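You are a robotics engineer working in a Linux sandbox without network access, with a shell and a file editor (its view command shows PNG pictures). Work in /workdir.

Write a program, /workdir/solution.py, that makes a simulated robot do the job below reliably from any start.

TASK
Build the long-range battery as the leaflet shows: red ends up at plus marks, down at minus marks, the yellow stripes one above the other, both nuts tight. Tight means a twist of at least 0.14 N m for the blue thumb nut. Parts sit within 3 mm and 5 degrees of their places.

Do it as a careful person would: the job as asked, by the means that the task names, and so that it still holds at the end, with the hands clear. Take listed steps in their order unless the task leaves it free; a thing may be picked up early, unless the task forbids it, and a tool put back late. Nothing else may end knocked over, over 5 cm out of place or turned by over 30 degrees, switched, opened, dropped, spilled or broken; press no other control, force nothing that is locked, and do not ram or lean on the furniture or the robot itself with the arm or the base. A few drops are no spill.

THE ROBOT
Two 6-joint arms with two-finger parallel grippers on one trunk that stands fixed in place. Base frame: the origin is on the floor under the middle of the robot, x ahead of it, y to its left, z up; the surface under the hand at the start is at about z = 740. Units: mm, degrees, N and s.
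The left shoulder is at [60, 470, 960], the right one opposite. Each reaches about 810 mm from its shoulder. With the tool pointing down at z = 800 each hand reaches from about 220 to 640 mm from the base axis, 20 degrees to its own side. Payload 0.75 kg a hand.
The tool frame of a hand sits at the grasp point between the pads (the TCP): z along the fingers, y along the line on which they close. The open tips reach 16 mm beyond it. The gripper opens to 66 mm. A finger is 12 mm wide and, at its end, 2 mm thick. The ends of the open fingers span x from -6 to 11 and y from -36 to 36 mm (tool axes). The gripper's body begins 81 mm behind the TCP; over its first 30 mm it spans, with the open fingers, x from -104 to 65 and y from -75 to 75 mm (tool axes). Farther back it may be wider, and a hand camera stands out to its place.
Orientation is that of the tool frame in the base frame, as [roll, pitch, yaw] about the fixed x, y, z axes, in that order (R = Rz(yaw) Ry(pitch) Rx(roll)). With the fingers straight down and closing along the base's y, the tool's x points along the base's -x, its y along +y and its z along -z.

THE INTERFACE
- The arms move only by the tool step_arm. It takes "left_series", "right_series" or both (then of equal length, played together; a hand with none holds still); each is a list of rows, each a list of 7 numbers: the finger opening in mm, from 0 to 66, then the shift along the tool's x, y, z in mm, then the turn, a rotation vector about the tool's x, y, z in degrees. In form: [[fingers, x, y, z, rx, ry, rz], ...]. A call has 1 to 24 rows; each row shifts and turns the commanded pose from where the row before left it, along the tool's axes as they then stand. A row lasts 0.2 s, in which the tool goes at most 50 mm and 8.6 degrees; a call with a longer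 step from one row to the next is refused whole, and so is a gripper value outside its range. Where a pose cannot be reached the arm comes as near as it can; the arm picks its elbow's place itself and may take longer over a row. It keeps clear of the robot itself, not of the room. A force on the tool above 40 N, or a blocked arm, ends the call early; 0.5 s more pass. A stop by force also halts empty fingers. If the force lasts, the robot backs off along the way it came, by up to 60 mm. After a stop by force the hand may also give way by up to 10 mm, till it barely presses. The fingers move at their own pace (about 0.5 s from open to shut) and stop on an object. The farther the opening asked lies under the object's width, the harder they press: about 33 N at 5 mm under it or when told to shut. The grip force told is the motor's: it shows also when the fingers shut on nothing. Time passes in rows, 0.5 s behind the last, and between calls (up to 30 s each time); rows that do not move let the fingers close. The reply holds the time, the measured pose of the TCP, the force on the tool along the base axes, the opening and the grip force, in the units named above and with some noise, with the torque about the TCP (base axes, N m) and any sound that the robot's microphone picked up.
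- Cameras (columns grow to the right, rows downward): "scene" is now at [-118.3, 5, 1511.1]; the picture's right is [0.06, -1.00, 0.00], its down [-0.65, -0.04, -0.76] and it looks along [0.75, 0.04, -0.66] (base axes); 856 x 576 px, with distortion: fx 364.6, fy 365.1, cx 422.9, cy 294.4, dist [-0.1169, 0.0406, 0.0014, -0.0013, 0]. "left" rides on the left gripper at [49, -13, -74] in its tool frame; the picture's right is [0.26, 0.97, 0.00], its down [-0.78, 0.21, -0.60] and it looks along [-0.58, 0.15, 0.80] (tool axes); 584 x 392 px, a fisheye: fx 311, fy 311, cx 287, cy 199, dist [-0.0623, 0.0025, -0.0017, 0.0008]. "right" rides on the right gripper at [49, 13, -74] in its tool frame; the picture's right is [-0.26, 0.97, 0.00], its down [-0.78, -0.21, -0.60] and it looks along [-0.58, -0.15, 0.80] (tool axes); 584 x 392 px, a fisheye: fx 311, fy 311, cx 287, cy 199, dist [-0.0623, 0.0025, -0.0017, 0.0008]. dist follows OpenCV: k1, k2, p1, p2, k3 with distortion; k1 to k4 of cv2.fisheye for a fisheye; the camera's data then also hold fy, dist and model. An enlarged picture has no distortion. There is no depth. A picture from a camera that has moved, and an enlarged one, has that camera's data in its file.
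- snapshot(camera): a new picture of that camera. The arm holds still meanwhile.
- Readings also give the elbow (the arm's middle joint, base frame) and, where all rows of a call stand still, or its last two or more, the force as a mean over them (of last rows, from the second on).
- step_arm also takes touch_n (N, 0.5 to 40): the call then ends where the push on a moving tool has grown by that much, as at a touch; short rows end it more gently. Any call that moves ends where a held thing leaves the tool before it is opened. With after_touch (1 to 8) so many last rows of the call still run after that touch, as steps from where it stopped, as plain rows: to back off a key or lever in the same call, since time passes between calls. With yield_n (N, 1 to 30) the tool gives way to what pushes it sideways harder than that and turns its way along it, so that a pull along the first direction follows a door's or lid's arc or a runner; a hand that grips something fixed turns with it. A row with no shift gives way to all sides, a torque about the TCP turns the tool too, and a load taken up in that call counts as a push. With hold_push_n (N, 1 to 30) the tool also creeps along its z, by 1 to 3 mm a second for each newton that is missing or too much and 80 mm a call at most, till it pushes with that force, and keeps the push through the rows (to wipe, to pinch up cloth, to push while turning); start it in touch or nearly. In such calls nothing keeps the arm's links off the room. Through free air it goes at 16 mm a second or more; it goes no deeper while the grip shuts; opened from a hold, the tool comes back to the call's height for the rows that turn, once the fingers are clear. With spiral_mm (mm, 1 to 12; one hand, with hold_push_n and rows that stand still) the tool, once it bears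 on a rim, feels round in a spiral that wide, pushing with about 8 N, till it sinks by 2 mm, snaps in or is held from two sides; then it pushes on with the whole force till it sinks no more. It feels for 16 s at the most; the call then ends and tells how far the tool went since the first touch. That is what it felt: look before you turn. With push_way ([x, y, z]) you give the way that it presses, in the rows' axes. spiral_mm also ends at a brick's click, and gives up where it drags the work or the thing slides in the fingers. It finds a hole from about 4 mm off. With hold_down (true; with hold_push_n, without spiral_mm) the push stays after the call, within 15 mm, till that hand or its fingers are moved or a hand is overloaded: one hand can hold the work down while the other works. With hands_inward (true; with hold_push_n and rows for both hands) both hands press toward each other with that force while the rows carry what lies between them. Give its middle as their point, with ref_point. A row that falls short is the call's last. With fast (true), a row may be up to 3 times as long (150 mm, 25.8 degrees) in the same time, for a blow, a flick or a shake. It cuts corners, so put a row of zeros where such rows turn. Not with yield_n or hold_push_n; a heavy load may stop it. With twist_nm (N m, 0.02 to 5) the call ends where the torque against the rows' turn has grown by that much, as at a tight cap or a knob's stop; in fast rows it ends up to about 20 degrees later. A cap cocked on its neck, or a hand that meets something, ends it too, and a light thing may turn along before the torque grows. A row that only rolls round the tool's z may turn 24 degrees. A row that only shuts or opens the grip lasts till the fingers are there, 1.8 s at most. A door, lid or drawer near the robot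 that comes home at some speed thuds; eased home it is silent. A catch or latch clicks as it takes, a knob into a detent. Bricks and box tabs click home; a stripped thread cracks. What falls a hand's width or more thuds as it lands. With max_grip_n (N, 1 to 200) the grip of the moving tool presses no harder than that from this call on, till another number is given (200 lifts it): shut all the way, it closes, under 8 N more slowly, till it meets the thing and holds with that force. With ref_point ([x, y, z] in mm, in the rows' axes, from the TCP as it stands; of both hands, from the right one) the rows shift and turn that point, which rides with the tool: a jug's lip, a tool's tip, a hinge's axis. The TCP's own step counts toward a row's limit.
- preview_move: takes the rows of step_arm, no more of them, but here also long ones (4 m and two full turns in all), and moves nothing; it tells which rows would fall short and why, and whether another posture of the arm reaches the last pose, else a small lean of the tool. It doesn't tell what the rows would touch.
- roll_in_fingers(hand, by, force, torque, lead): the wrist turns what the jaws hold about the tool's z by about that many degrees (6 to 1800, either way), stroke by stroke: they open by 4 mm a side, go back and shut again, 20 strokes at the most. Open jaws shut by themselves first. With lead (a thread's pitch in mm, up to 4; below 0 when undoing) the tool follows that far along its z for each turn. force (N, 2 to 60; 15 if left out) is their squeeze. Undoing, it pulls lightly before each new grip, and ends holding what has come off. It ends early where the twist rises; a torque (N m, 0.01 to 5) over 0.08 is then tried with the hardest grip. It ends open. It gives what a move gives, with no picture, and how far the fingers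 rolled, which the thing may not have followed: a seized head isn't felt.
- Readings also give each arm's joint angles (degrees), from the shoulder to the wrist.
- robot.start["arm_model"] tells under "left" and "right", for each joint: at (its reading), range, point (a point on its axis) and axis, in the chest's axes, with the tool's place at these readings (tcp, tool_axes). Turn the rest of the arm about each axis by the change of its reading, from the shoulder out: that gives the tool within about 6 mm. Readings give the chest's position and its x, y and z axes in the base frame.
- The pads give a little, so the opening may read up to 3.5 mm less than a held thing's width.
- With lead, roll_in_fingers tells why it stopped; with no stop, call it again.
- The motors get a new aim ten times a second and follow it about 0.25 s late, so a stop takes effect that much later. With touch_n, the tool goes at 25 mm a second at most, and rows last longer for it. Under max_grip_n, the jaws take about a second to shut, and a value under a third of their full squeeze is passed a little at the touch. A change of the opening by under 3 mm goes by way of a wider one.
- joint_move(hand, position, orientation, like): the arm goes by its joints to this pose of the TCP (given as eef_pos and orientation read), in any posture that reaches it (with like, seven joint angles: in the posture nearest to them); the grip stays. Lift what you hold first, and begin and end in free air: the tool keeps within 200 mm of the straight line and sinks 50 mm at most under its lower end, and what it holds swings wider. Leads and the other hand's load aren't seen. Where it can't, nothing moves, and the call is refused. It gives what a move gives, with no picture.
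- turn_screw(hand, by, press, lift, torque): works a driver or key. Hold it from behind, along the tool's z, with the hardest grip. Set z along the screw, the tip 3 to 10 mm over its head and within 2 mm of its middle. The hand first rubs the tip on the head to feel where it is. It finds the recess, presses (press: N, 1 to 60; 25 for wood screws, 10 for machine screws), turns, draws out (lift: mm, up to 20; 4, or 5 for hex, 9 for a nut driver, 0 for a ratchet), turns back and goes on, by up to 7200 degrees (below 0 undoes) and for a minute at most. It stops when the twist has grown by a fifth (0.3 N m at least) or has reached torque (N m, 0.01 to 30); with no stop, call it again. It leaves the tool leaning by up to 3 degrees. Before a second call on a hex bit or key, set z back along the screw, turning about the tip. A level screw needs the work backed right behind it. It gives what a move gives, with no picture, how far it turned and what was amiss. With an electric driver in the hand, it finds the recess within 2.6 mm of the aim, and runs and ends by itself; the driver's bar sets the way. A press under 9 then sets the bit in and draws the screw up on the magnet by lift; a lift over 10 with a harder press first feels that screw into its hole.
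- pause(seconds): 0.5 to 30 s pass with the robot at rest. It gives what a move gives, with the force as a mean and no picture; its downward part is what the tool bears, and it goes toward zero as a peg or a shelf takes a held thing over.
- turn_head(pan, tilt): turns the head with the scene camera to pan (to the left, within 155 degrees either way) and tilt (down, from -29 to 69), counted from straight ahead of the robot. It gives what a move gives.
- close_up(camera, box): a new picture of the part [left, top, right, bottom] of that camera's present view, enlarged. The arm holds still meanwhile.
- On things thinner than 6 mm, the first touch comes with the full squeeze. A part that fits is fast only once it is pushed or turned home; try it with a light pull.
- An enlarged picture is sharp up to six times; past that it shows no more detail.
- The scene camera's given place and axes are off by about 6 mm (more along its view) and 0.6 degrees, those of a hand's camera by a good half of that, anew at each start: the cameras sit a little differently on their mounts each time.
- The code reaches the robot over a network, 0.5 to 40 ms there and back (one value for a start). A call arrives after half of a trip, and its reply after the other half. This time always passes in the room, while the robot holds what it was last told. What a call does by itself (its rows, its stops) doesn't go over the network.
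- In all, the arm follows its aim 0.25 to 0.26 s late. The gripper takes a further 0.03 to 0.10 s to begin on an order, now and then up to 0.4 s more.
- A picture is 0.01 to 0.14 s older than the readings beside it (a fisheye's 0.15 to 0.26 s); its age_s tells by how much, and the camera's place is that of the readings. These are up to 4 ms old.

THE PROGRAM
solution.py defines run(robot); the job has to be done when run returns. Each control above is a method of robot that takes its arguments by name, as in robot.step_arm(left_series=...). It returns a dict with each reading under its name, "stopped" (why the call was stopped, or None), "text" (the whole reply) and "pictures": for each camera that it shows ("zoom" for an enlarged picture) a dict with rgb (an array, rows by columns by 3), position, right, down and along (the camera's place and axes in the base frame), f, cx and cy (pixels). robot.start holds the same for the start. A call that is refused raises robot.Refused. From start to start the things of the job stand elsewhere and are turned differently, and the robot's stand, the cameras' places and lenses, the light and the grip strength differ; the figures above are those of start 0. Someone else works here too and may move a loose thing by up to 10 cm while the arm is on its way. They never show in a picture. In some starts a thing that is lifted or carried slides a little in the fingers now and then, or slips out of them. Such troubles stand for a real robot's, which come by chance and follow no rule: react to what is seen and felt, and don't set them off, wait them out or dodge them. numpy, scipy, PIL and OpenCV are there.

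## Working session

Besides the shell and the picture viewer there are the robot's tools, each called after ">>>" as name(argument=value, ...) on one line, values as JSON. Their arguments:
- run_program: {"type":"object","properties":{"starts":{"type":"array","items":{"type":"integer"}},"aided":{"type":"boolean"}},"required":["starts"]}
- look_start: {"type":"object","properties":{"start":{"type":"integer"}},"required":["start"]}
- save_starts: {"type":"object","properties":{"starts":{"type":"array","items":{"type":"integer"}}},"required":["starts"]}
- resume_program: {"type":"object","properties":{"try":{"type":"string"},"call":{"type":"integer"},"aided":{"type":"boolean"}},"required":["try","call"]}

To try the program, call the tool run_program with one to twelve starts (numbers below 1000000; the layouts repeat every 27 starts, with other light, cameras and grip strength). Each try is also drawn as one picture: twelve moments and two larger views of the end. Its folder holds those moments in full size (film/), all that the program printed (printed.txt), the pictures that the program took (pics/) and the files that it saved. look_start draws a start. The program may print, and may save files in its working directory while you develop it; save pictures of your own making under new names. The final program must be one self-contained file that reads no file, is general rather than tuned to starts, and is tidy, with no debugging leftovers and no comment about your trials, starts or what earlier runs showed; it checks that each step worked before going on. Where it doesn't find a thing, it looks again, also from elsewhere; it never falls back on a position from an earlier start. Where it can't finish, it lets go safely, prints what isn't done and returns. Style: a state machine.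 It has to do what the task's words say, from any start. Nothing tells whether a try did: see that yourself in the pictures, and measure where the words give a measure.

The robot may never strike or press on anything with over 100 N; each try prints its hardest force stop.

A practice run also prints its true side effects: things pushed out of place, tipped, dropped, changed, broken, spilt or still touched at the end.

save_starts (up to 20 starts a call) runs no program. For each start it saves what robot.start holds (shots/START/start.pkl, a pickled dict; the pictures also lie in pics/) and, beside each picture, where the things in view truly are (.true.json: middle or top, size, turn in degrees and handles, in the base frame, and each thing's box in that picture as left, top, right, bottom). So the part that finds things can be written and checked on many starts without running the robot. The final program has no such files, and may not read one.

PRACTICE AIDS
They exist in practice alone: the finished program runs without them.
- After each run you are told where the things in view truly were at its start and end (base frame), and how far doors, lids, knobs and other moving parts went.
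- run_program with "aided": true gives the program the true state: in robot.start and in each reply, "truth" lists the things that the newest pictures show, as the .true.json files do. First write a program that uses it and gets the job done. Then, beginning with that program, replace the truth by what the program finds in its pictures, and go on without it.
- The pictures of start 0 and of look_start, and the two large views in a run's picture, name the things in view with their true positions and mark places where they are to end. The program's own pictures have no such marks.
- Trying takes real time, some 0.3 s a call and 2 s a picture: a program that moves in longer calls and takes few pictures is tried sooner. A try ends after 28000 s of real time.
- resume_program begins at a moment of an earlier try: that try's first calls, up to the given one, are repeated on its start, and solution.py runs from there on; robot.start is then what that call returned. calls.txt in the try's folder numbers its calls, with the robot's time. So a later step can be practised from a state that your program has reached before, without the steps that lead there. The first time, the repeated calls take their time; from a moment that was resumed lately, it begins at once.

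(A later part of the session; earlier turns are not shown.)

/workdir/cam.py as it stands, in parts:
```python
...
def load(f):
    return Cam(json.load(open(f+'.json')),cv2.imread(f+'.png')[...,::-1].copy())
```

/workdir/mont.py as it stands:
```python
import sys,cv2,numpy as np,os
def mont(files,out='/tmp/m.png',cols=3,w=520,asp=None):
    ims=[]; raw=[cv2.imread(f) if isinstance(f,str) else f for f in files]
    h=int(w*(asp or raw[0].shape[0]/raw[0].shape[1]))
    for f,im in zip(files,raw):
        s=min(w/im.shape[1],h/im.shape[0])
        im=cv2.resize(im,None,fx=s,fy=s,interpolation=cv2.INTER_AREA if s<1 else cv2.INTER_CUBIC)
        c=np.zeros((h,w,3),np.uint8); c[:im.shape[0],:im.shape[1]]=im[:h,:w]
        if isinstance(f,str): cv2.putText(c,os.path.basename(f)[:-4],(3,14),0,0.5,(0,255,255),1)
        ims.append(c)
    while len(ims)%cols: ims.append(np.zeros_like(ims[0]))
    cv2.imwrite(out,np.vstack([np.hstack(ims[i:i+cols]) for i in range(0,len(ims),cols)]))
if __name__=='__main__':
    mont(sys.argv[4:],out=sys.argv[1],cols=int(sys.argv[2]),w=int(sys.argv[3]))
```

```bash
cd /workdir && cat src/c_shapes.py src/e_arm.py
```

```text
# ---------------------------------------------------------------- the parts

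UP, DOWN = np.array([0, 0, 1.0]), np.array([0, 0, -1.0])
TABLE = 740.0
SOCKETS = [(x, y) for y in (22, -22) for x in (0, -25, 25)]
STUDS = [(-49, 9), (49, 9)]
SOCKET_FLOOR, HOLDER_TOP, CELL_TOP, LID_TOP, STUD_TOP = 5.0, 20.0, 75.0, 81.1, 87.5
CELL_LENGTH, NUT_HEIGHT = 70.0, 14.0


def lathe(profile, x=0.0, y=0.0, corners=32):
    return [ring(radius, z, x, y, corners) for radius, z in profile]


def slab(a, b, top, radius, chamfer):
    return [rectangle(a, b, 0, radius=radius), rectangle(a, b, top - chamfer, radius=radius),
            rectangle(a - chamfer, b - chamfer, top, radius=radius - chamfer)]


def stripe(low, high):
    points = np.array([(50, -38.2, high), (-50, -38.2, high), (-50, -38.2, low), (50, -38.2, low)])
    return Part(points, YELLOW, (0, -1, 0), 0.3, "stripe")


def mark(socket, plus):
    x, y = socket[0], 5.2 * np.sign(socket[1])
    if plus:
        return Part(plus_sign(3.86, 1.06, 20.3, x, y), RED, UP, name="mark")
    return Part(rectangle(3.85, 1.05, 20.3, x, y), LIGHT, UP, name="mark")


def is_plus(socket):
    """The leaflet's zigzag of plus marks, stripe side to the front."""
    return (socket[0] != 0) == (socket[1] > 0)


def stud(x, y):
    return Part(lathe([(2.47, HOLDER_TOP), (2.47, STUD_TOP - 1.5), (1.2, STUD_TOP)], x, y, 16),
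                EITHER, slack=0.15, name="stud")


HOLDER = ([Part(slab(61, 38, HOLDER_TOP, 6.2, 0.83), DARK, name="body"), stripe(7, 13)]
          + [Part(ring(10.9, 19.1, *socket), DARK, UP, name="socket") for socket in SOCKETS]
          + [mark(socket, is_plus(socket)) for socket in SOCKETS]
          + [stud(*place) for place in STUDS])
LID = ([Part(slab(61, 38.05, 6.1, 6.3, 1.0), DARK, name="plate"), stripe(0.8, 4.6),
        Part(rectangle(15, 15, 22.1), TEAL, UP, name="label"),
        Part([rectangle(18, 20, 6.1, radius=2), rectangle(18, 20, 20, radius=2),
              rectangle(17.4, 19.4, 21.4, radius=1.4), rectangle(16, 18, 22)], EITHER, slack=0.3, name="block"),
        Part(box((-7.8, 7.8), (-19.9, -24.4), (9.3, 17)), YELLOW, slack=0.3, name="plug")]
       + [Part(ring(2.87, 5.3, *place), DARK, UP, name="hole") for place in STUDS])
CELL = [Part(lathe([(9.7, 0), (10.5, 0.8), (10.5, 56.55)]), TEAL, name="sleeve"),
        Part(lathe([(10.5, 56.55), (10.5, 68.7), (9.7, 69.5)]), RED, name="band"),
        Part(ring(4.5, 69.7), TEAL, UP, name="button"), Part(ring(7.9, 0), RED, DOWN, name="base")]
NUT = [Part(lathe([(9.1, 0), (9.6, 0.6), (9.6, 13.4), (9.1, NUT_HEIGHT)]), BLUE, slack=0.3, name="knurl"),
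       Part(ring(2.9, 13.4), DARK, UP, name="bore"), Part(ring(2.9, 0.6), DARK, DOWN, name="bore")]


FINGER = np.array([(-1.6, -0.06, 16.0), (8.42, -0.06, 15.9), (-1.24, 1.62, 16.93), (8.08, 1.62, 16.84),
                   (-15.75, 3.83, -23.86), (17.58, 3.83, -24.19), (-14.3, 19.94, -23.87), (16.15, 19.94, -24.17)])


def fingers(opening):
    """The finger ends in the tool frame, and what lies behind them as a mere screen."""
    parts = []
    for side in (-1, 1):
        root = np.vstack([FINGER[4:] + (0, 0, 2), box((-27, 26), (7, 36), (-60,))])
        for points, tone in ((FINGER, DARK), (root * (1.1, 1, 1) + (0, -0.6, 0), None)):
            parts.append(Part((points + (0, opening / 2, 0)) * (1, side, 1), tone, name="finger"))
    return parts


# ---------------------------------------------------------------- one arm

JOINT_LOW = np.array([-170, -80, 22, -100, 14, -168])
JOINT_HIGH = np.array([170, 78, 150, 100, 122, 168])
FRICTION = np.array([0.32, 0.68, 0.42, 0.2, 0.12, 0.22])
SAG = np.array([0, 0.12, 0.12, 0.45, 0.5, 0])


class Arm:
    """Kinematics and motion.  Joints: heading, shoulder, elbow, roll, pitch and spin.

    The readings come from the motors; `error` (joint offsets, shift and tilt of the shoulder)
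    turns them into the true pose.  The soft joints stop short of their command by FRICTION
    and sag under the hand's weight.
    """

    def __init__(self, link, side):
        self.link, self.side = link, side
        start = link.robot.start
        model = start["arm_model"][side]
        points = np.vstack([model["point"], model["tcp"]])[[1, 3, 5, 7]]
        self.shoulder = points[0] + start["chest position"]
        self.lengths = norm(np.diff(points, axis=0), axis=1)
        self.lens = Lens(start["pictures"][side])
        self.mount = inv(self.reading()) @ self.lens.frame
        self.error = np.zeros(11)
        self.bias = np.zeros(6)
        self.breakaway = {way: np.array([0.6, 0, 0.75]) for way in (-1, 1)}
        self.command = self.centre = None
        self.opening = self.read("grip_width")

    def read(self, name):
        return self.link.readings[f"{self.side}_{name}"]

    def reading(self):
        return pose(self.read("eef_pos"), Rotation.from_euler("xyz", self.read("orientation"), degrees=True).as_matrix())

    def chain(self, joints):
        upper = turn((0, 0, joints[0])) @ turn((0, joints[1], 0))
        fore = upper @ turn((0, joints[2], 0))
        hand = fore @ turn((0, 0, joints[3])) @ turn((0, joints[4], 0)) @ turn((0, 0, joints[5]))
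        return pose(self.shoulder + self.lengths @ np.array([upper[:, 2], fore[:, 2], hand[:, 2]]), hand)

    def angles(self, tool):
        """Inverse of chain; beyond the reach the elbow comes out straight."""
        a, b, c = self.lengths
        wrist = tool[:3, 3] - c * tool[:3, 2] - self.shoulder
        elbow = np.arccos(np.clip((wrist @ wrist - a * a - b * b) / (2 * a * b), -1, 1))
        shoulder = np.arctan2(norm(wrist[:2]), wrist[2]) - np.arctan2(b * np.sin(elbow), a + b * np.cos(elbow))
        heading, shoulder, elbow = np.degrees([np.arctan2(wrist[1], wrist[0]), shoulder, elbow])
        hand = turn((0, -shoulder - elbow, 0)) @ turn((0, 0, -heading)) @ tool[:3, :3]
        rest = [np.arctan2(hand[1, 2], hand[0, 2]), np.arccos(np.clip(hand[2, 2], -1, 1)),
                np.arctan2(hand[2, 1], -hand[2, 0])]
        return np.r_[heading, shoulder, elbow, np.degrees(rest)]

    def base(self):
        return pose(self.shoulder + self.error[6:9], turn((*self.error[9:], 0))) @ pose(-self.shoulder)

    def true(self, joints):
        return self.base() @ self.chain(joints + self.error[:6])

    def solve(self, tool):
        return self.angles(inv(self.base()) @ tool) - self.error[:6]

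    def reaches(self, tool):
        joints = self.solve(tool)
        return ((joints > JOINT_LOW) & (joints < JOINT_HIGH)).all()

    @property
    def joints(self):
        return self.angles(self.reading())

    @property
    def tool(self):
        return self.true(self.joints)

    def jacobian(self, joints, point):
        """How far a point of the tool goes for a degree of each joint."""
        places = np.array([apply(self.true(joints + step), point) for step in np.eye(7, 6) * 0.01])
        return (places[:6] - places[6]).T / 0.01

    def balance(self, joints):
        """The command that pushes no joint away from these angles."""
        return joints + self.bias + SAG * self.jacobian(joints, (0, 0, -100))[2]

    def jump(self, tool):
        """A move by the joints through free air, after which the command is known."""
        command = self.balance(self.solve(tool))
        target = self.chain(command)
        self.link.call("joint_move", hand=self.side, position=target[:3, 3].tolist(),
                       orientation=Rotation.from_matrix(target[:3, :3]).as_euler("xyz", degrees=True).tolist())
        self.command = self.centre = command

    def play(self, commands, **options):
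        """Sends joint commands as rows, split where a step would be too long."""
        rows = []
        for command in commands:
            for count in itertools.count(int(np.abs(command - self.command).max() / 8) + 1):
                poses = [self.chain(joints) for joints in np.linspace(self.command, command, count + 1)]
                steps = [inv(a) @ b for a, b in zip(poses, poses[1:])]
                steps = np.array([np.r_[step[:3, 3], turn_of(step[:3, :3])] for step in steps])
                if (norm(steps.reshape(-1, 2, 3), axis=2) < (36, 8.3)).all():
                    break
            rows += [[float(self.opening)] + step for step in steps.tolist()]
            self.command = command
        for first in range(0, len(rows), 24):
            reply = self.link.call("step_arm", **{self.side + "_series": rows[first:first + 24]}, **options)
            if reply["stopped"]:
                self.command = self.joints
                return False
        return True

    def follow(self, path, free=True, **options):
        """Goes through joint waypoints, leading each joint by its friction."""
        commands, way = [], np.zeros(6)
        start = anchor = self.joints
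        for joints in path:
            moving = np.abs(joints - anchor) > 0.15
            way, anchor = np.where(moving, np.sign(joints - anchor), way), np.where(moving, joints, anchor)
            commands.append(self.balance(joints) + FRICTION * way)
        self.centre = self.balance(path[-1])
        done = self.play(commands + commands[-1:], **options)
        if done and free:
            self.bias += 0.2 * (np.abs(self.joints - start) > 1) * np.clip(path[-1] - self.joints, -0.6, 0.6)
        return done

    def hold(self, change=(0, 0, 0)):
        """The command that keeps the wrist as it is and pushes the first three joints by so much."""
        return np.r_[self.balance(self.joints)[:3] + change, self.centre[3:]]

    def lower(self, change):
        """Turns the shoulder alone."""
        lead = FRICTION[1] * np.sign(change)
        self.play([self.hold((0, lead + share * change, 0)) for share in (0.3, 0.6, 0.85, 1, 1)])

    def aim(self, tip, goal, tolerance=0.55):
        """Trims the heading and the elbow by short pulses, till the shoulder alone would lower
        the tip onto the goal.  Returns the miss that it found at first."""
        def needs():
            speeds = self.jacobian(self.joints, tip)[:, :3]
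            need = np.linalg.solve(speeds, goal - apply(self.tool, tip))
            return need, np.abs(need) * norm(speeds - np.outer(speeds[:, 1], speeds[2] / speeds[2, 1]), axis=0)

        need, miss = needs()
        first = norm(miss)
        log = []
        for _ in range(12):
            log.append(norm(miss))
            if not 0.2 < need[1] < 1.3:
                self.lower(need[1] - 0.65)
                need, miss = needs()
                continue
            if norm(miss) < tolerance:
                break
            way, wanted = np.where(miss > 0.6 * tolerance, np.sign(need), 0), np.minimum(np.abs(need), 0.7)
            kick = way * (np.where(way > 0, self.breakaway[1], self.breakaway[-1]) + 1.15 * wanted)
            self.play([self.hold(share * kick) for share in (0, 1, 0.3)])
            before, (need, miss) = need, needs()
            gone = (before - need) * way
            short = np.where(gone < 0.3 * wanted, np.maximum(wanted, 0.1), wanted - gone)
            for side, values in self.breakaway.items():
                values[:] = np.clip(values + (way == side) * np.clip(0.7 * short, -0.15, 0.15), 0.25, 1.3)
        print('   aim',np.round(log,1),self.breakaway[1][[0,2]],self.breakaway[-1][[0,2]])
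        return first

    def dip(self, tip, z):
        """Lowers the tip to a height by the shoulder alone; tells how far it stays above it."""
        self.lower((z - apply(self.tool, tip)[2]) / self.jacobian(self.joints, tip)[2, 1])
        return apply(self.tool, tip)[2] - z

    def travel(self, tool):
        return self.follow([self.solve(tool)])

    def line(self, tool, step=15.0, free=True, **options):
        start = self.tool
        shift, twist = tool[:3, 3] - start[:3, 3], turn_of(tool[:3, :3] @ start[:3, :3].T)
        shares = np.linspace(0, 1, int(max(norm(shift) / step, norm(twist) / 6)) + 2)[1:]
        return self.follow([self.solve(pose(start[:3, 3] + s * shift, turn(s * twist) @ start[:3, :3]))
                            for s in shares], free, **options)

    def grip(self, opening, **options):
        self.opening = opening
        self.play([self.command] * 3, **options)
        return self.read("grip_width")

    def picture(self, points):
        """An enlarged picture from the hand's camera that shows these points."""
        pixels = self.lens.pixels(apply(inv(self.tool @ self.mount), points))
        centre = (pixels.min(0) + pixels.max(0)) / 2
        half = np.clip(np.ptp(pixels, axis=0).max() / 2, 50, 170)
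        half = np.array([half, half / 4])
        centre = np.clip(centre, half, self.lens.size - half)
        return self.link.close_up(self.side, np.r_[centre - half, centre + half])


class Link:
    """Calls the robot and keeps its newest readings."""

    def __init__(self, robot):
        self.robot, self.readings = robot, dict(robot.start)

    def call(self, name, **arguments):
        reply = getattr(self.robot, name)(**arguments)
        self.readings.update(reply)
        return reply

    def close_up(self, camera, corners):
        return View(self.call("close_up", camera=camera, box=[int(v) for v in corners])["pictures"]["zoom"])
```

```bash
cd /workdir && cat x.py lib.py solution.py
```

```text
# experiment helpers
from lib import *
from dev import Log
np.set_printoptions(precision=2,suppress=True,linewidth=200)
def down(yaw,lean=0): return turn((0,0,yaw))@turn((0,180+lean,0))
N=[0]
def save(ms,tag=''):
    N[0]+=1; cv2.imwrite(f'o{N[0]:02d}_{tag}.png',overlay(ms))
def mount(a):
    a.grip(46); a.link.call('pause',seconds=.5); sh=fingers(a.read('grip_width')); v=a.picture(apply(a.tool,box((0,8),(-36,36),(10,))))
    G,sc=slid(v,sh,inv(a.mount),80); m=Match(v,sh,G,(.5,.5,.5,4,4,4),12); print('mount',m.quality(),inv(m.pose)[:3,3]-a.mount[:3,3]); a.mount=inv(m.pose)
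def sight(a,v,shape,W,mm,spread,bl=(),tag=''):
    C=a.tool@a.mount; G=inv(C)@W; b=moved(fingers(a.read('grip_width')),inv(a.mount))+moved(bl,inv(C)); best=None
    for dy in ((0,-4,4) if spread[2]>2 else (0,)):
        g=G@level(0,0,0,dy)
        if mm>3: g,sc=slid(v,shape,g,min(160,mm*v.focal[0]/G[2,3]),b)
        m=Match(v,shape,g,spread,24 if spread[0]>2 else 12,b)
        if best is None or m.quality()>best.quality(): best=m
    P=C@best.pose; print(' see',tag,round(best.quality(),2),P[:3,3],'yaw',round(yaw_of(P),2),'axis',np.degrees(P[:2,2])); save(best,tag); return P,best
SP=np.array([1,1,1,3,3,3,4,4,4,.4,.4,2,2,1.])
def calib(a,W,views):
    S=[]; x=np.zeros(14)
    for k,(yaw,lean) in enumerate(views):
        R=down(yaw,lean); T=pose(W[:3,3]+[0,0,20]-R@[-10,0,105],R); assert a.reaches(T),a.solve(T); a.travel(T)
        v=a.picture(apply(W,box((-75,75),(-55,55),(10,)))); P,m=sight(a,v,HOLDER,W@level(*x[11:13],0,x[13]),35 if k==0 else 12,(4,4,4,10,10,10) if k==0 else (2,2,2,6,6,6),tag='cal')
        S.append((a.joints,a.mount@m.pose))
        def f(x):
            a.error=x[:11]; r=[x/SP]
            for q,s in S:
                o=inv(W@level(*x[11:13],0,x[13]))@a.true(q)@s; r.append(np.r_[turn_of(o[:3,:3])/.15,o[:3,3]/.4])
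            return np.concatenate(r)
        s=least_squares(f,x); x=s.x; f(x); print('cal',x,round(s.cost,1))
    return W@level(*x[11:13],0,x[13])
def heading(a,p): d=np.array(p[:2])-a.shoulder[:2]; return np.degrees(np.arctan2(d[1],d[0]))
def err(a,T,pt=(0,0,10)): return apply(a.tool,pt)-apply(T,pt)
def st(a,tag=''): r=a.link.readings; print(tag,'#',a.link.robot.n,'t',r['t'],a.tool[:3,3],'F',a.read('wrist_force'),'M',a.read('moment'),'g',a.read('grip_width'),a.read('finger_force'),'e',a.command-a.balance(a.joints),r['stopped'] or '')
def truth(link,name): return [t for t in link.readings['truth'] if name in t['name']]
def tpose(t):
    c=t['centre']; z=t['foot_top_z']
    return pose((c[0],c[1],z[1]),turn((180,0,0))) if t['tilt']>170 else level(c[0],c[1],z[0],t['yaw'])
def settle(a,T,pt,up=10,tol=.7,n=5):
    for i in range(n):
        a.line(T,step=5); e=err(a,T,pt); print('  settle',e)
        if norm(e[:2])<tol: break
        if i<n-1: a.line(raised(T,up),step=10)
def pick_cell(a,C,lean,dyaw=0,zg=61):
    h=heading(a,C[:3,3]); R=down(h+dyaw,lean); pin=np.array([3.,0,8]); zg=zg if C[2,2]>0 else zg-70
    G=lambda C: pose(C[:3,3]+[0,0,zg]-R@pin,R)
    a.opening=40; a.travel(raised(G(C),110)); a.line(raised(G(C),35)); v=a.picture(apply(C,box((-20,20),(-20,20),(0,70))))
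    C,m=sight(a,v,CELL,C,15,(.4,.4,.1,8,8,2),[] if C[2,2]>0 else [Part(box((-30,30),(-30,30),(740,760))+[*C[:2,3],0],None)],tag='cell'); a.line(G(C),step=6); print('grasp err',err(a,G(C)))
    a.grip(0); held=inv(a.tool)@C; a.line(raised(a.tool,110)); st(a,'up'); a.link.call('pause',seconds=.5)
    v=a.picture(apply(a.tool@held,box((-15,15),(-15,15),(0,70)))); P,m=sight(a,v,CELL,a.tool@held,6,(4,4,.1,3,3,3),tag='held'); return inv(a.tool)@P
def both(a,H,held,shape=CELL,seated=[]):
    v=a.picture(apply(H,box((-61,61),(-38,38),(20,))))
    P=a.tool@held
    H,m=sight(a,v,HOLDER,H,8,(1,1,1,4,4,4),moved(shape,P)+sum([moved(CELL,H@s) for s in seated],[]),tag='holder'); return H,held
def resync(a,up):
    a.command=a.joints; a.line(raised(a.tool,up),free=False); t=a.tool; a.jump(raised(t,10))

def keep(link,arms,*x): pickle.dump((x,[{k:v for k,v in a.__dict__.items() if k not in('link','lens')} for a in arms]),open(f'state{link.robot.n}.pkl','wb')); print('STATE',link.robot.n)
def restore(robot,f,start):
    link=Link(Log(robot)); s0=pickle.load(open(f'/workdir/shots/{start}/start.pkl','rb')); x,ds=pickle.load(open('/workdir/runs/'+f,'rb')); arms=[]
    for d in ds: a=Arm.__new__(Arm); a.__dict__.update(d); a.link=link; a.lens=Lens(s0['pictures'][a.side]); arms.append(a)
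    link.call('pause',seconds=.5); return link,arms,x
import glob,json,pickle,sys,os
for f in sorted(glob.glob('/workdir/src/[a-y]_*.py')): exec(compile(open(f).read(),f,'exec'))
from mont import mont
np.set_printoptions(precision=2,suppress=True,linewidth=200)
def data(f):
    d=json.load(open(f+'.json')); d['rgb']=cv2.imread(f+'.png')[...,::-1].copy(); return d
def view(f): return View(data(f))
def overlay(ms,k=1):
    ms=ms if isinstance(ms,list) else [ms]
    im=np.ascontiguousarray((255*(ms[0].view.rgb[...,::-1].clip(0,255)/255.)**0.7).astype(np.uint8))
    for m in ms:
      if len(m.good):
        for p,g in zip(m.edges.pixels,m.good): cv2.circle(im,(int(p[0]+.5),int(p[1]+.5)),1,(0,255,0) if g else (0,0,255),-1)
    return im
def calibrate(views,Ts,make,p,free,spans=(4,3,3,3,3),spread=(3,3,3,10,10,10),groups=None,loose=1.0):
    """joint fit of shape parameters and poses; groups: views sharing a pose"""
    p=dict(p); groups=groups or list(range(len(views))); Ts=list(Ts); nf=len(free)
    for span in spans:
        N=nf+6*len(Ts); H=np.zeros((N,N)); b=np.zeros(N); allr=[]
        H[:nf,:nf]+=np.eye(nf)*0.3
        for g in range(len(Ts)): H[nf+6*g:nf+6*g+6,nf+6*g:nf+6*g+6]+=np.diag(1/np.array(spread,float)**2)
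        for vi,(v,g) in enumerate(zip(views,groups)):
            T=Ts[g]; sh=make(p,vi); e=Edges(v,sh,T,spacing=3); o,ex,st=e.profiles(v,span)
            pick=(st/(1+(o/(2*e.slack[:,None]*loose))**2)).argmax(1); ar=np.arange(len(e)); sure=st[ar,pick]; t=np.where(sure>0,ex[ar,pick],0)
            c=e.slack*loose*max(1,span/3); w=sure/(1+(t/c)**2)**2/c**2; allr+=list(np.abs(t[sure>.15]))
            J=np.zeros((len(e),N)); J[:,nf+6*g:nf+6*g+6]=e.jacobian
            from scipy.spatial import cKDTree
            for k,name in enumerate(free):
                sh2=make(dict(p,**{name:p[name]+0.02}),vi)
                for pi,(A,B) in enumerate(zip(sh,sh2)):
                    sel=e.part==pi
                    if not sel.any() or np.allclose(A.points,B.points): continue
                    n=len(A.points); ii,jj=np.triu_indices(n,1); P=e.points[sel]
                    a=A.points[ii]; d=A.points[jj]-a; L2=(d*d).sum(1)+1e-12
                    if n>40:
                        uv=v.pixels(apply(T,A.points)); od=cv2.convexHull(uv.astype(np.float32),returnPoints=False).ravel(); ii,jj=od,np.roll(od,-1); a=A.points[ii]; d=A.points[jj]-a; L2=(d*d).sum(1)+1e-12
                    s=(((P[:,None]-a)*d).sum(2)/L2).clip(0,1); dist=norm(a+d*s[...,None]-P[:,None],axis=2)+1e-7*np.sqrt(L2); m=dist.argmin(1); s=s[np.arange(len(P)),m][:,None]
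                    P2=B.points[ii[m]]*(1-s)+B.points[jj[m]]*s; P1=A.points[ii[m]]*(1-s)+A.points[jj[m]]*s
                    J[sel,k]=((v.pixels(apply(T,P2))-v.pixels(apply(T,P1)))*e.normals[sel]).sum(1)/0.02
            H+=J.T@(J*w[:,None]); b+=J.T@(w*t)
        x=np.linalg.solve(H,b)
        for k,name in enumerate(free): p[name]+=x[k]
        Ts=[T@pose(x[nf+6*g+3:nf+6*g+6],turn(x[nf+6*g:nf+6*g+3])) for g,T in enumerate(Ts)]
    print({k:round(float(v),2) for k,v in p.items()},'median res',round(float(np.median(allr)),3))
    return p,Ts
import sys; sys.path.insert(0,'/workdir')
from x import *
def run(robot):
    link,(L,Q),(H,seated)=restore(robot,'013_start5/state175.pkl',5); a=L
    cells=[level(25,-22,75)@pose((0,0,0),turn((180,0,0))),level(25,22,5),level(0,-22,5),level(0,22,75)@pose((0,0,0),turn((180,0,0))),level(-25,-22,75)@pose((0,0,0),turn((180,0,0)))]
    FULL=HOLDER+sum([moved(CELL,c@level(0,0,-.3),.4,'cell') for c in cells],[])
    D=level(544,457,740,-78); g=pose((0,0,0),down(90,-15)); g[:3,3]=np.array([0,0,16])-g[:3,:3]@[3.4,0,12]
    a.opening=56; a.travel(raised(D@g,150)); a.line(raised(D@g,60)); v=a.picture(apply(D,box((-65,65),(-42,42),(0,20))))
    D,m=sight(a,v,LID,D,15,(1,1,2,8,8,3),tag='lid'); a.line(D@g,step=6); print('err',err(a,D@g)); a.grip(0); st(a); held=inv(a.tool)@D
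    a.line(raised(a.tool,150)); link.call('pause',seconds=.5); v=a.picture(apply(a.tool@held,box((-65,65),(-42,42),(0,20))))
    P,m=sight(a,v,LID,a.tool@held,5,(3,3,3,3,3,3),tag='heldlid'); held=inv(a.tool)@P
    T=lambda z,y=0: H@level(0,y,z)@inv(held)
    print(a.solve(T(130)),a.solve(T(88)))
    a.travel(T(130,50)); a.line(T(110,50)); v=a.picture(apply(H,box((-65,65),(-42,42),(0,80)))); H,m=sight(a,v,FULL,H,8,(1,1,1,4,4,4),moved(LID,a.tool@held),tag='full')
    a.line(T(105),step=8)
    for attempt in range(4):
        a.follow([a.solve(T(87.5))-(0,k,0,0,0,0) for k in (1.1,.7)])
        v=a.picture(apply(H,box((-65,65),(-42,42),(0,100)))); P,m=sight(a,v,LID,a.tool@held,0,(1,1,1,1,1,1),tag='heldlid'); held=inv(a.tool)@P
        H,m=sight(a,v,FULL,H,0,(.3,.3,.5,2,2,1),moved(LID,a.tool@held),tag='full')
        tip=apply(held,(0,9,0)); a.aim(tip,apply(H,(0,9,87))); rel=inv(H)@a.tool@held; print('rel',turn_of(rel[:3,:3]),rel[:3,3])
        left=a.dip(tip,H[2,3]+81); rel=inv(H)@a.tool@held; print('dip',left,turn_of(rel[:3,:3]),rel[:3,3])
        if left<3: break
        a.line(raised(a.tool,10),free=False)
    a.line(T(73),step=4,free=False); rel=inv(H)@a.tool@held; print('seat',turn_of(rel[:3,:3]),rel[:3,3]); st(a)
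    a.line(raised(a.tool,.5),free=False); a.grip(50); a.line(raised(a.tool,60)); a.picture(apply(H,box((-65,65),(-42,42),(0,100))))
    a.travel(pose((300,480,960),down(0)))
    a=Q; Nn=level(402,-199,740); h=heading(a,Nn[:3,3]); R=down(h,0); G=lambda p,R=R: pose(np.array(p)+[0,0,2.5]-R@[0,0,16.5],R)
    a.opening=36; a.travel(raised(G(Nn[:3,3]),150)); a.line(raised(G(Nn[:3,3]),60)); v=a.picture(apply(Nn,box((-110,110),(-110,110),(0,))))
    print(truth(link,'nut')); Nn=min([tpose(t) for t in truth(link,'nut')],key=lambda c:c[0,3]); a.line(raised(G(Nn[:3,3]),30))
    v=a.picture(apply(Nn,box((-20,20),(-20,20),(0,14)))); Nn,m=sight(a,v,NUT,Nn,10,(.3,.3,.1,8,8,1),tag='nut'); a.line(G(Nn[:3,3]),step=5); print(err(a,G(Nn[:3,3]))); a.grip(0); st(a); held=inv(a.tool)@Nn
    a.line(raised(a.tool,150)); v=a.picture(apply(a.tool@held,box((-14,14),(-14,14),(0,14)))); P,m=sight(a,v,NUT,a.tool@held,3,(2,2,.1,2,2,2),tag='heldnut'); held=inv(a.tool)@P; print(held)
    S=pose((300,20,740),Nn[:3,:3]); a.travel(raised(S@inv(held),150)); a.line(raised(S@inv(held),-1),step=8,free=False); a.grip(30); a.line(raised(a.tool,150)); a.travel(pose((300,-480,960),down(0)))
    a=L; Nn=S; h=heading(a,Nn[:3,3]); R=down(h,0); G=lambda p,R=R: pose(np.array(p)+[0,0,2.5]-R@[0,0,16.5],R)
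    a.opening=36; a.travel(raised(G(Nn[:3,3]),170)); a.line(raised(G(Nn[:3,3]),30))
    v=a.picture(apply(Nn,box((-20,20),(-20,20),(0,14)))); Nn,m=sight(a,v,NUT,Nn,10,(.3,.3,.1,8,8,1),tag='nut'); a.follow([a.solve(G(Nn[:3,3]))-(0,k,0,0,0,0) for k in (1.5,1.1,.7)])
    a.aim((0,0,16.5),Nn[:3,3]+[0,0,2.5]); a.dip((0,0,16.5),Nn[2,3]+2.5); print(err(a,G(Nn[:3,3]))); a.grip(0); st(a); held=inv(a.tool)@Nn
    a.line(raised(a.tool,150)); v=a.picture(apply(a.tool@held,box((-14,14),(-14,14),(0,14)))); P,m=sight(a,v,NUT,a.tool@held,3,(2,2,.1,2,2,2),tag='heldnut'); held=inv(a.tool)@P; print(held)
    keep(link,(L,Q),H,held,FULL and cells)
```

```bash
cd /workdir && cat dev.py lay.py mont.py && cat runs/014_start5/printed.txt | cut -c1-250 && ls runs/014_start5 && python3 -c "
import json;d=json.load(open('shots/5/pics/'+sorted(__import__('os').listdir('shots/5/pics'))[-1]));print(json.dumps(d)[:3000])"; ls shots/5/pics
```

```text
import numpy as np, pickle, time, json
from scipy.spatial.transform import Rotation as Rot
def rpy(o): return Rot.from_euler('xyz', o, degrees=True).as_matrix()
def torpy(R): return Rot.from_matrix(R).as_euler('xyz', degrees=True)
class Log:
    def __init__(s, robot):
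        s.r=robot; s.n=0; s.log=[]; s.last=robot.start
        s.Refused=robot.Refused; s.start=robot.start
    def __getattr__(s, name):
        f=getattr(s.r,name)
        def g(**kw):
            t0=time.time()
            r=f(**kw); s.n+=1
            d={k:v for k,v in r.items() if k!='pictures'}
            d['pics']=list(r.get('pictures',{}).keys())
            s.log.append((s.n,name,kw,d,time.time()-t0))
            if 'left_eef_pos' in r: s.last=r
            pickle.dump(s.log,open('log.pkl','wb'))
            return r
        return g
def show(r,h,tag=''):
    print(tag, r.get('t'), r[h+'_eef_pos'], r[h+'_orientation'], 'F',r[h+'_wrist_force'], 'M',r[h+'_moment'], 'g',r[h+'_grip_width'], r[h+'_finger_force'], r['stopped'])
from cam import *
class H:
    def __init__(s,R,h):
        s.R=R; s.h=h; r=R.start
        s.raw=Cam(r['pictures'][h]); s.M=np.linalg.inv(s.read())@s.raw.T; s.C=s.read(); s.g=66
    def read(s):
        r=s.R.last; return pose(rpy(r[s.h+'_orientation']),r[s.h+'_eef_pos'])
    def jm(s,p,Rm):
        s.C=pose(Rm,p); return s.R.joint_move(hand=s.h,position=list(map(float,p)),orientation=list(map(float,torpy(Rm))))
    def go(s,p,Rm=None,step=30,g=None,**kw):
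        if g is not None: s.g=g
        T=pose(s.C[:3,:3] if Rm is None else Rm,p); w=logr(s.C[:3,:3].T@T[:3,:3]); d=T[:3,3]-s.C[:3,3]
        n=int(max(1,np.ceil(np.linalg.norm(d)/step),np.ceil(np.degrees(np.linalg.norm(w))/8)))
        rows=[]; C=s.C
        for i in range(n):
            t=C[:3,:3].T@d/n; rows.append([float(x) for x in [s.g,*t,*np.degrees(w/n)]]); C=C@pose(rotv(w/n),t)
        s.C=C
        for i in range(0,n,24): r=s.R.step_arm(**{s.h+'_series':rows[i:i+24]},**kw)
        return r
    def zoom(s,P,half):
        u,v=s.raw.proj(P,s.read()@s.M)
        u=np.clip(u,half,584-half); v=np.clip(v,half/4,392-half/4)
        return s.R.close_up(camera=s.h,box=[int(u-half),int(v-half/4),int(u+half),int(v+half/4)])
def down(yaw,lean=0):
    return rotv([0,0,np.radians(yaw)])@rpy([180,0,180])@rotv([0,np.radians(lean),0])
from lib import *
def layout(s):
    T={}
    for f in glob.glob(f'shots/{s}/pics/*.true.json'):
        for t in json.load(open(f))['things']: T[(t['name'],tuple(t['centre']))]=t
    return list(T.values())
K=.42
def P(p): return (int((640-p[1])*K),int((900-p[0])*K))
def draw(s):
    im=np.full((int(720*K),int(1100*K),3),255,np.uint8)
    for y in (470,-470):
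        for r,c in ((570,(0,180,0)),(680,(200,200,200))): cv2.circle(im,P((60,y)),int(r*K),c)
    for t in layout(s):
        n=t['name']; c=t['centre']; W=level(c[0],c[1],0,t['yaw'])
        if 'teal' in n: cv2.circle(im,P(c),5,(0,0,255) if t['tilt']<90 else (160,160,0),-1)
        elif 'nut' in n: cv2.circle(im,P(c),4,(255,0,0),-1)
        else:
            q=apply(W,rectangle(t['size'][0]/2,t['size'][1]/2,0)); cv2.polylines(im,[np.array([P(p) for p in q])],True,{'cell holder':(0,0,0),'contact lid':(200,0,200),'cell rack':(0,120,200)}.get(n,(150,150,150)),2 if 'hol' in n else 1)
    cv2.putText(im,str(s),(5,20),0,.7,(0,0,0)); cv2.rectangle(im,(0,0),(im.shape[1]-1,im.shape[0]-1),(0,0,0)); return im
if __name__=='__main__': mont([draw(s) for s in range(14)],cols=4,w=462)
import sys,cv2,numpy as np,os
def mont(files,out='/tmp/m.png',cols=3,w=520,asp=None):
    ims=[]; raw=[cv2.imread(f) if isinstance(f,str) else f for f in files]
    h=int(w*(asp or raw[0].shape[0]/raw[0].shape[1]))
    for f,im in zip(files,raw):
        s=min(w/im.shape[1],h/im.shape[0])
        im=cv2.resize(im,None,fx=s,fy=s,interpolation=cv2.INTER_AREA if s<1 else cv2.INTER_CUBIC)
        c=np.zeros((h,w,3),np.uint8); c[:im.shape[0],:im.shape[1]]=im[:h,:w]
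        if isinstance(f,str): cv2.putText(c,os.path.basename(f)[:-4],(3,14),0,0.5,(0,255,255),1)
        ims.append(c)
    while len(ims)%cols: ims.append(np.zeros_like(ims[0]))
    cv2.imwrite(out,np.vstack([np.hstack(ims[i:i+cols]) for i in range(0,len(ims),cols)]))
if __name__=='__main__':
    mont(sys.argv[4:],out=sys.argv[1],cols=int(sys.argv[2]),w=int(sys.argv[3]))
 see lid 0.96 [546.72 456.99 740.82] yaw -78.43 axis [-0.03 -0.21]
err [-0.97  0.67 -1.38]
 # 6 t 240.6 [545.64 457.56 767.61] F [-3.4, 0.6, 3.9] M [-0.21, -0.18, -0.03] g 35.1 31.3 e [ 0.01  0.56  0.33 -0.1  -0.17  0.38] 
 see heldlid 0.97 [545.26 455.78 888.36] yaw -78.42 axis [0.23 0.07]
[ -50.83   53.03   47.72   11.31   93.73 -147.96] [ -50.83   55.48   51.44   11.32   87.61 -148.77]
 see full 0.8 [395.81 114.01 739.59] yaw 8.83 axis [0.14 0.36]
 see heldlid 0.86 [397.7  114.17 832.46] yaw 9.03 axis [0.02 0.72]
 see full 0.48 [395.47 115.31 739.25] yaw 8.87 axis [0.16 0.15]
   aim [1.  1.5 1.8 2.1 2.1 1.5 1.7 1.7 0.7 1.4 1.  1.4] [0.38 1.3 ] [0.57 0.75]
rel [-0.29  0.03 -0.01] [ 1.5  -0.77 92.07]
dip 0.8777803032363636 [ 0.23  0.48 -0.14] [ 0.44 -1.48 81.86]
seat [-0.27  0.09 -0.14] [ 0.51 -1.74 75.31]
 # 29 t 270.5 [396.66 113.26 841.44] F [1.8, -2.4, 0.5] M [0.02, 0.07, -0.04] g 35.1 32.2 e [-0.03 -0.02  0.98  0.38 -0.43 -0.5 ] 
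[{'name': 'blue thumb nut', 'centre': [402.0, -199.0, 747.0], 'size': [19.0, 19.0, 14.0], 'yaw': 153.0, 'tilt': 0, 'foot_top_z': [740.0, 754.0]}, {'name': 'blue thumb nut', 'centre': [514.0, -199.0, 747.0], 'size': [19.0, 19.0, 14.0], 'yaw': 101.0, '
 see nut 0.62 [ 404.98 -198.42  741.05] yaw 153.0 axis [-0.04 -0.01]
[-0.24 -0.46 -0.95]
 # 41 t 288.5 [ 405.33 -198.66  759.15] F [-4.6, -2.7, 1.5] M [-0.07, 0.03, -0.02] g 17.4 31.7 e [-0.22  0.54 -0.31 -0.15 -0.12 -0.08] 
 see heldnut 0.73 [ 406.17 -197.38  888.56] yaw 153.27 axis [-0.38  0.16]
[[ 0.42  0.91  0.01 -1.84]
 [ 0.91 -0.42  0.01 -0.45]
 [ 0.01  0.   -1.   20.13]
 [ 0.    0.    0.    1.  ]]
 see nut 0.0 [304.3   21.93 741.09] yaw 153.0 axis [-0.04 -0.01]
   aim [2.5 1.5 1.6 0.6 0.8 3.  2.  1.2 1.  0.6 2.  0.4] [0.36 1.11] [0.72 0.47]
[-0.51 -0.02 -0.57]
 # 65 t 331.8 [304.12  21.99 759.52] F [-3.2, 4.9, 1.3] M [-0.08, -0.03, 0.04] g 0.0 24.8 e [ 0.01  0.57  0.08  0.06 -0.15 -0.35] 
 see heldnut 0.0 [304.49  22.71 891.5 ] yaw 152.63 axis [ 0.03 -0.18]
[[ 0.82 -0.58  0.   -0.18]
 [-0.58 -0.82 -0.    0.15]
 [ 0.   -0.   -1.   18.43]
 [ 0.    0.    0.    1.  ]]
STATE 67
calls.txt
film
film.png
log.pkl
o01_lid.png
o02_heldlid.png
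o03_full.png
o04_heldlid.png
o05_full.png
o06_nut.png
o07_heldnut.png
o08_nut.png
o09_heldnut.png
pics
printed.txt
solution.py
state67.pkl
{"time_s": 0.0, "things": [{"name": "cell holder", "centre": [396.0, 113.0, 784.0], "size": [122.0, 76.0, 87.0], "yaw": 9.0, "tilt": 0, "foot_top_z": [740.0, 827.0], "box": [388, 257, 419, 316]}, {"name": "teal cell", "centre": [502.0, 45.0, 775.0], "size": [21.0, 21.0, 70.0], "yaw": 144.0, "tilt": 0, "foot_top_z": [740.0, 810.0], "box": [431, 245, 440, 268]}, {"name": "teal cell", "centre": [435.0, -93.0, 780.0], "size": [21.0, 21.0, 70.0], "yaw": -90.0, "tilt": 180, "foot_top_z": [745.0, 815.0], "box": [482, 269, 495, 290]}, {"name": "teal cell", "centre": [369.0, 440.0, 775.0], "size": [21.0, 21.0, 70.0], "yaw": 26.0, "tilt": 0, "foot_top_z": [740.0, 810.0], "box": [263, 271, 280, 295]}, {"name": "teal cell", "centre": [435.0, -9.0, 780.0], "size": [21.0, 21.0, 70.0], "yaw": -90.0, "tilt": 180, "foot_top_z": [745.0, 815.0], "box": [449, 266, 460, 287]}, {"name": "teal cell", "centre": [587.0, -51.0, 775.0], "size": [21.0, 21.0, 70.0], "yaw": 170.0, "tilt": 0, "foot_top_z": [740.0, 810.0], "box": [468, 225, 478, 249]}, {"name": "teal cell", "centre": [616.0, 123.0, 780.0], "size": [21.0, 21.0, 70.0], "yaw": -87.0, "tilt": 180, "foot_top_z": [745.0, 815.0]}, {"name": "contact lid", "centre": [544.0, 457.0, 751.0], "size": [122.0, 76.0, 22.0], "yaw": -78.0, "tilt": 0, "foot_top_z": [740.0, 762.0], "box": [268, 229, 314, 253]}, {"name": "blue thumb nut", "centre": [402.0, -199.0, 747.0], "size": [19.0, 19.0, 14.0], "yaw": 153.0, "tilt": 0, "foot_top_z": [740.0, 754.0], "box": [525, 299, 533, 308]}, {"name": "blue thumb nut", "centre": [514.0, -199.0, 747.0], "size": [19.0, 19.0, 14.0], "yaw": 101.0, "tilt": 0, "foot_top_z": [740.0, 754.0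], "box": [523, 265, 531, 273]}, {"name": "cell rack", "centre": [435.0, -51.0, 750.0], "size": [132.0, 52.0, 20.0], "yaw": -90.0, "tilt": 0, "foot_top_z": [740.0, 760.0], "box": [443, 275, 496, 300]}]}
000_left.json
000_left.png
000_left.true.json
000_right.json
000_right.png
000_right.true.json
000_scene.json
000_scene.png
000_scene.true.json
```

View /workdir/start0/pics/000_scene.png

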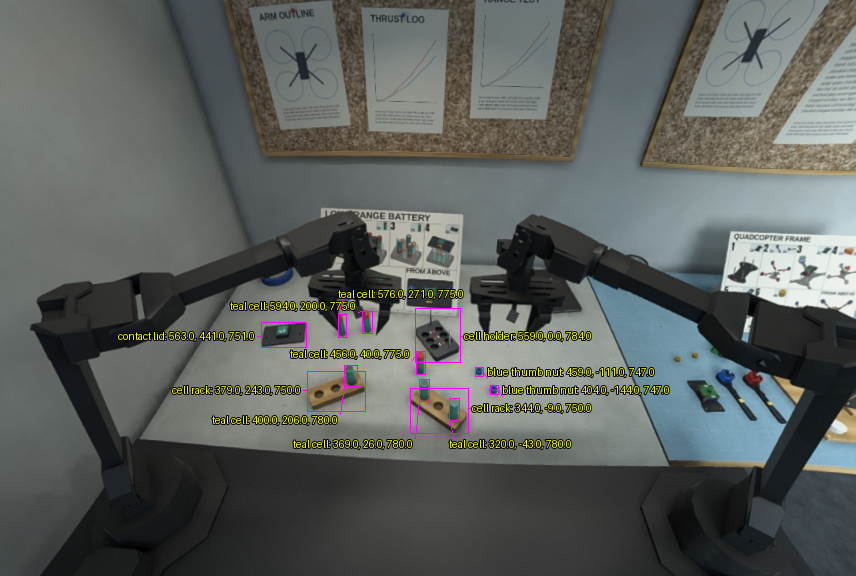

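```bash
cd /workdir && tail -5 runs/014_start5/calls.txt | cut -c1-200; python3 lay.py; ls runs/014_start5/film runs/014_start5/pics | head -60
```

```text
238 328.7 s step_arm
239 330.3 s step_arm
240 331.8 s step_arm
241 334.8 s step_arm
242 334.8 s close_up
runs/014_start5/film:
00_0s.png
01_21s.png
02_44s.png
03_63s.png
04_87s.png
05_105s.png
06_132s.png
07_157s.png
08_194s.png
09_230s.png
10_287s.png
11_335s.png

runs/014_start5/pics:
211_zoom.json
211_zoom.png
217_zoom.json
217_zoom.png
220_zoom.json
220_zoom.png
223_zoom.json
223_zoom.png
243_zoom.json
243_zoom.png
247_zoom.json
247_zoom.png
249_zoom.json
249_zoom.png
254_zoom.json
254_zoom.png
263_zoom.json
263_zoom.png
280_zoom.json
280_zoom.png
```

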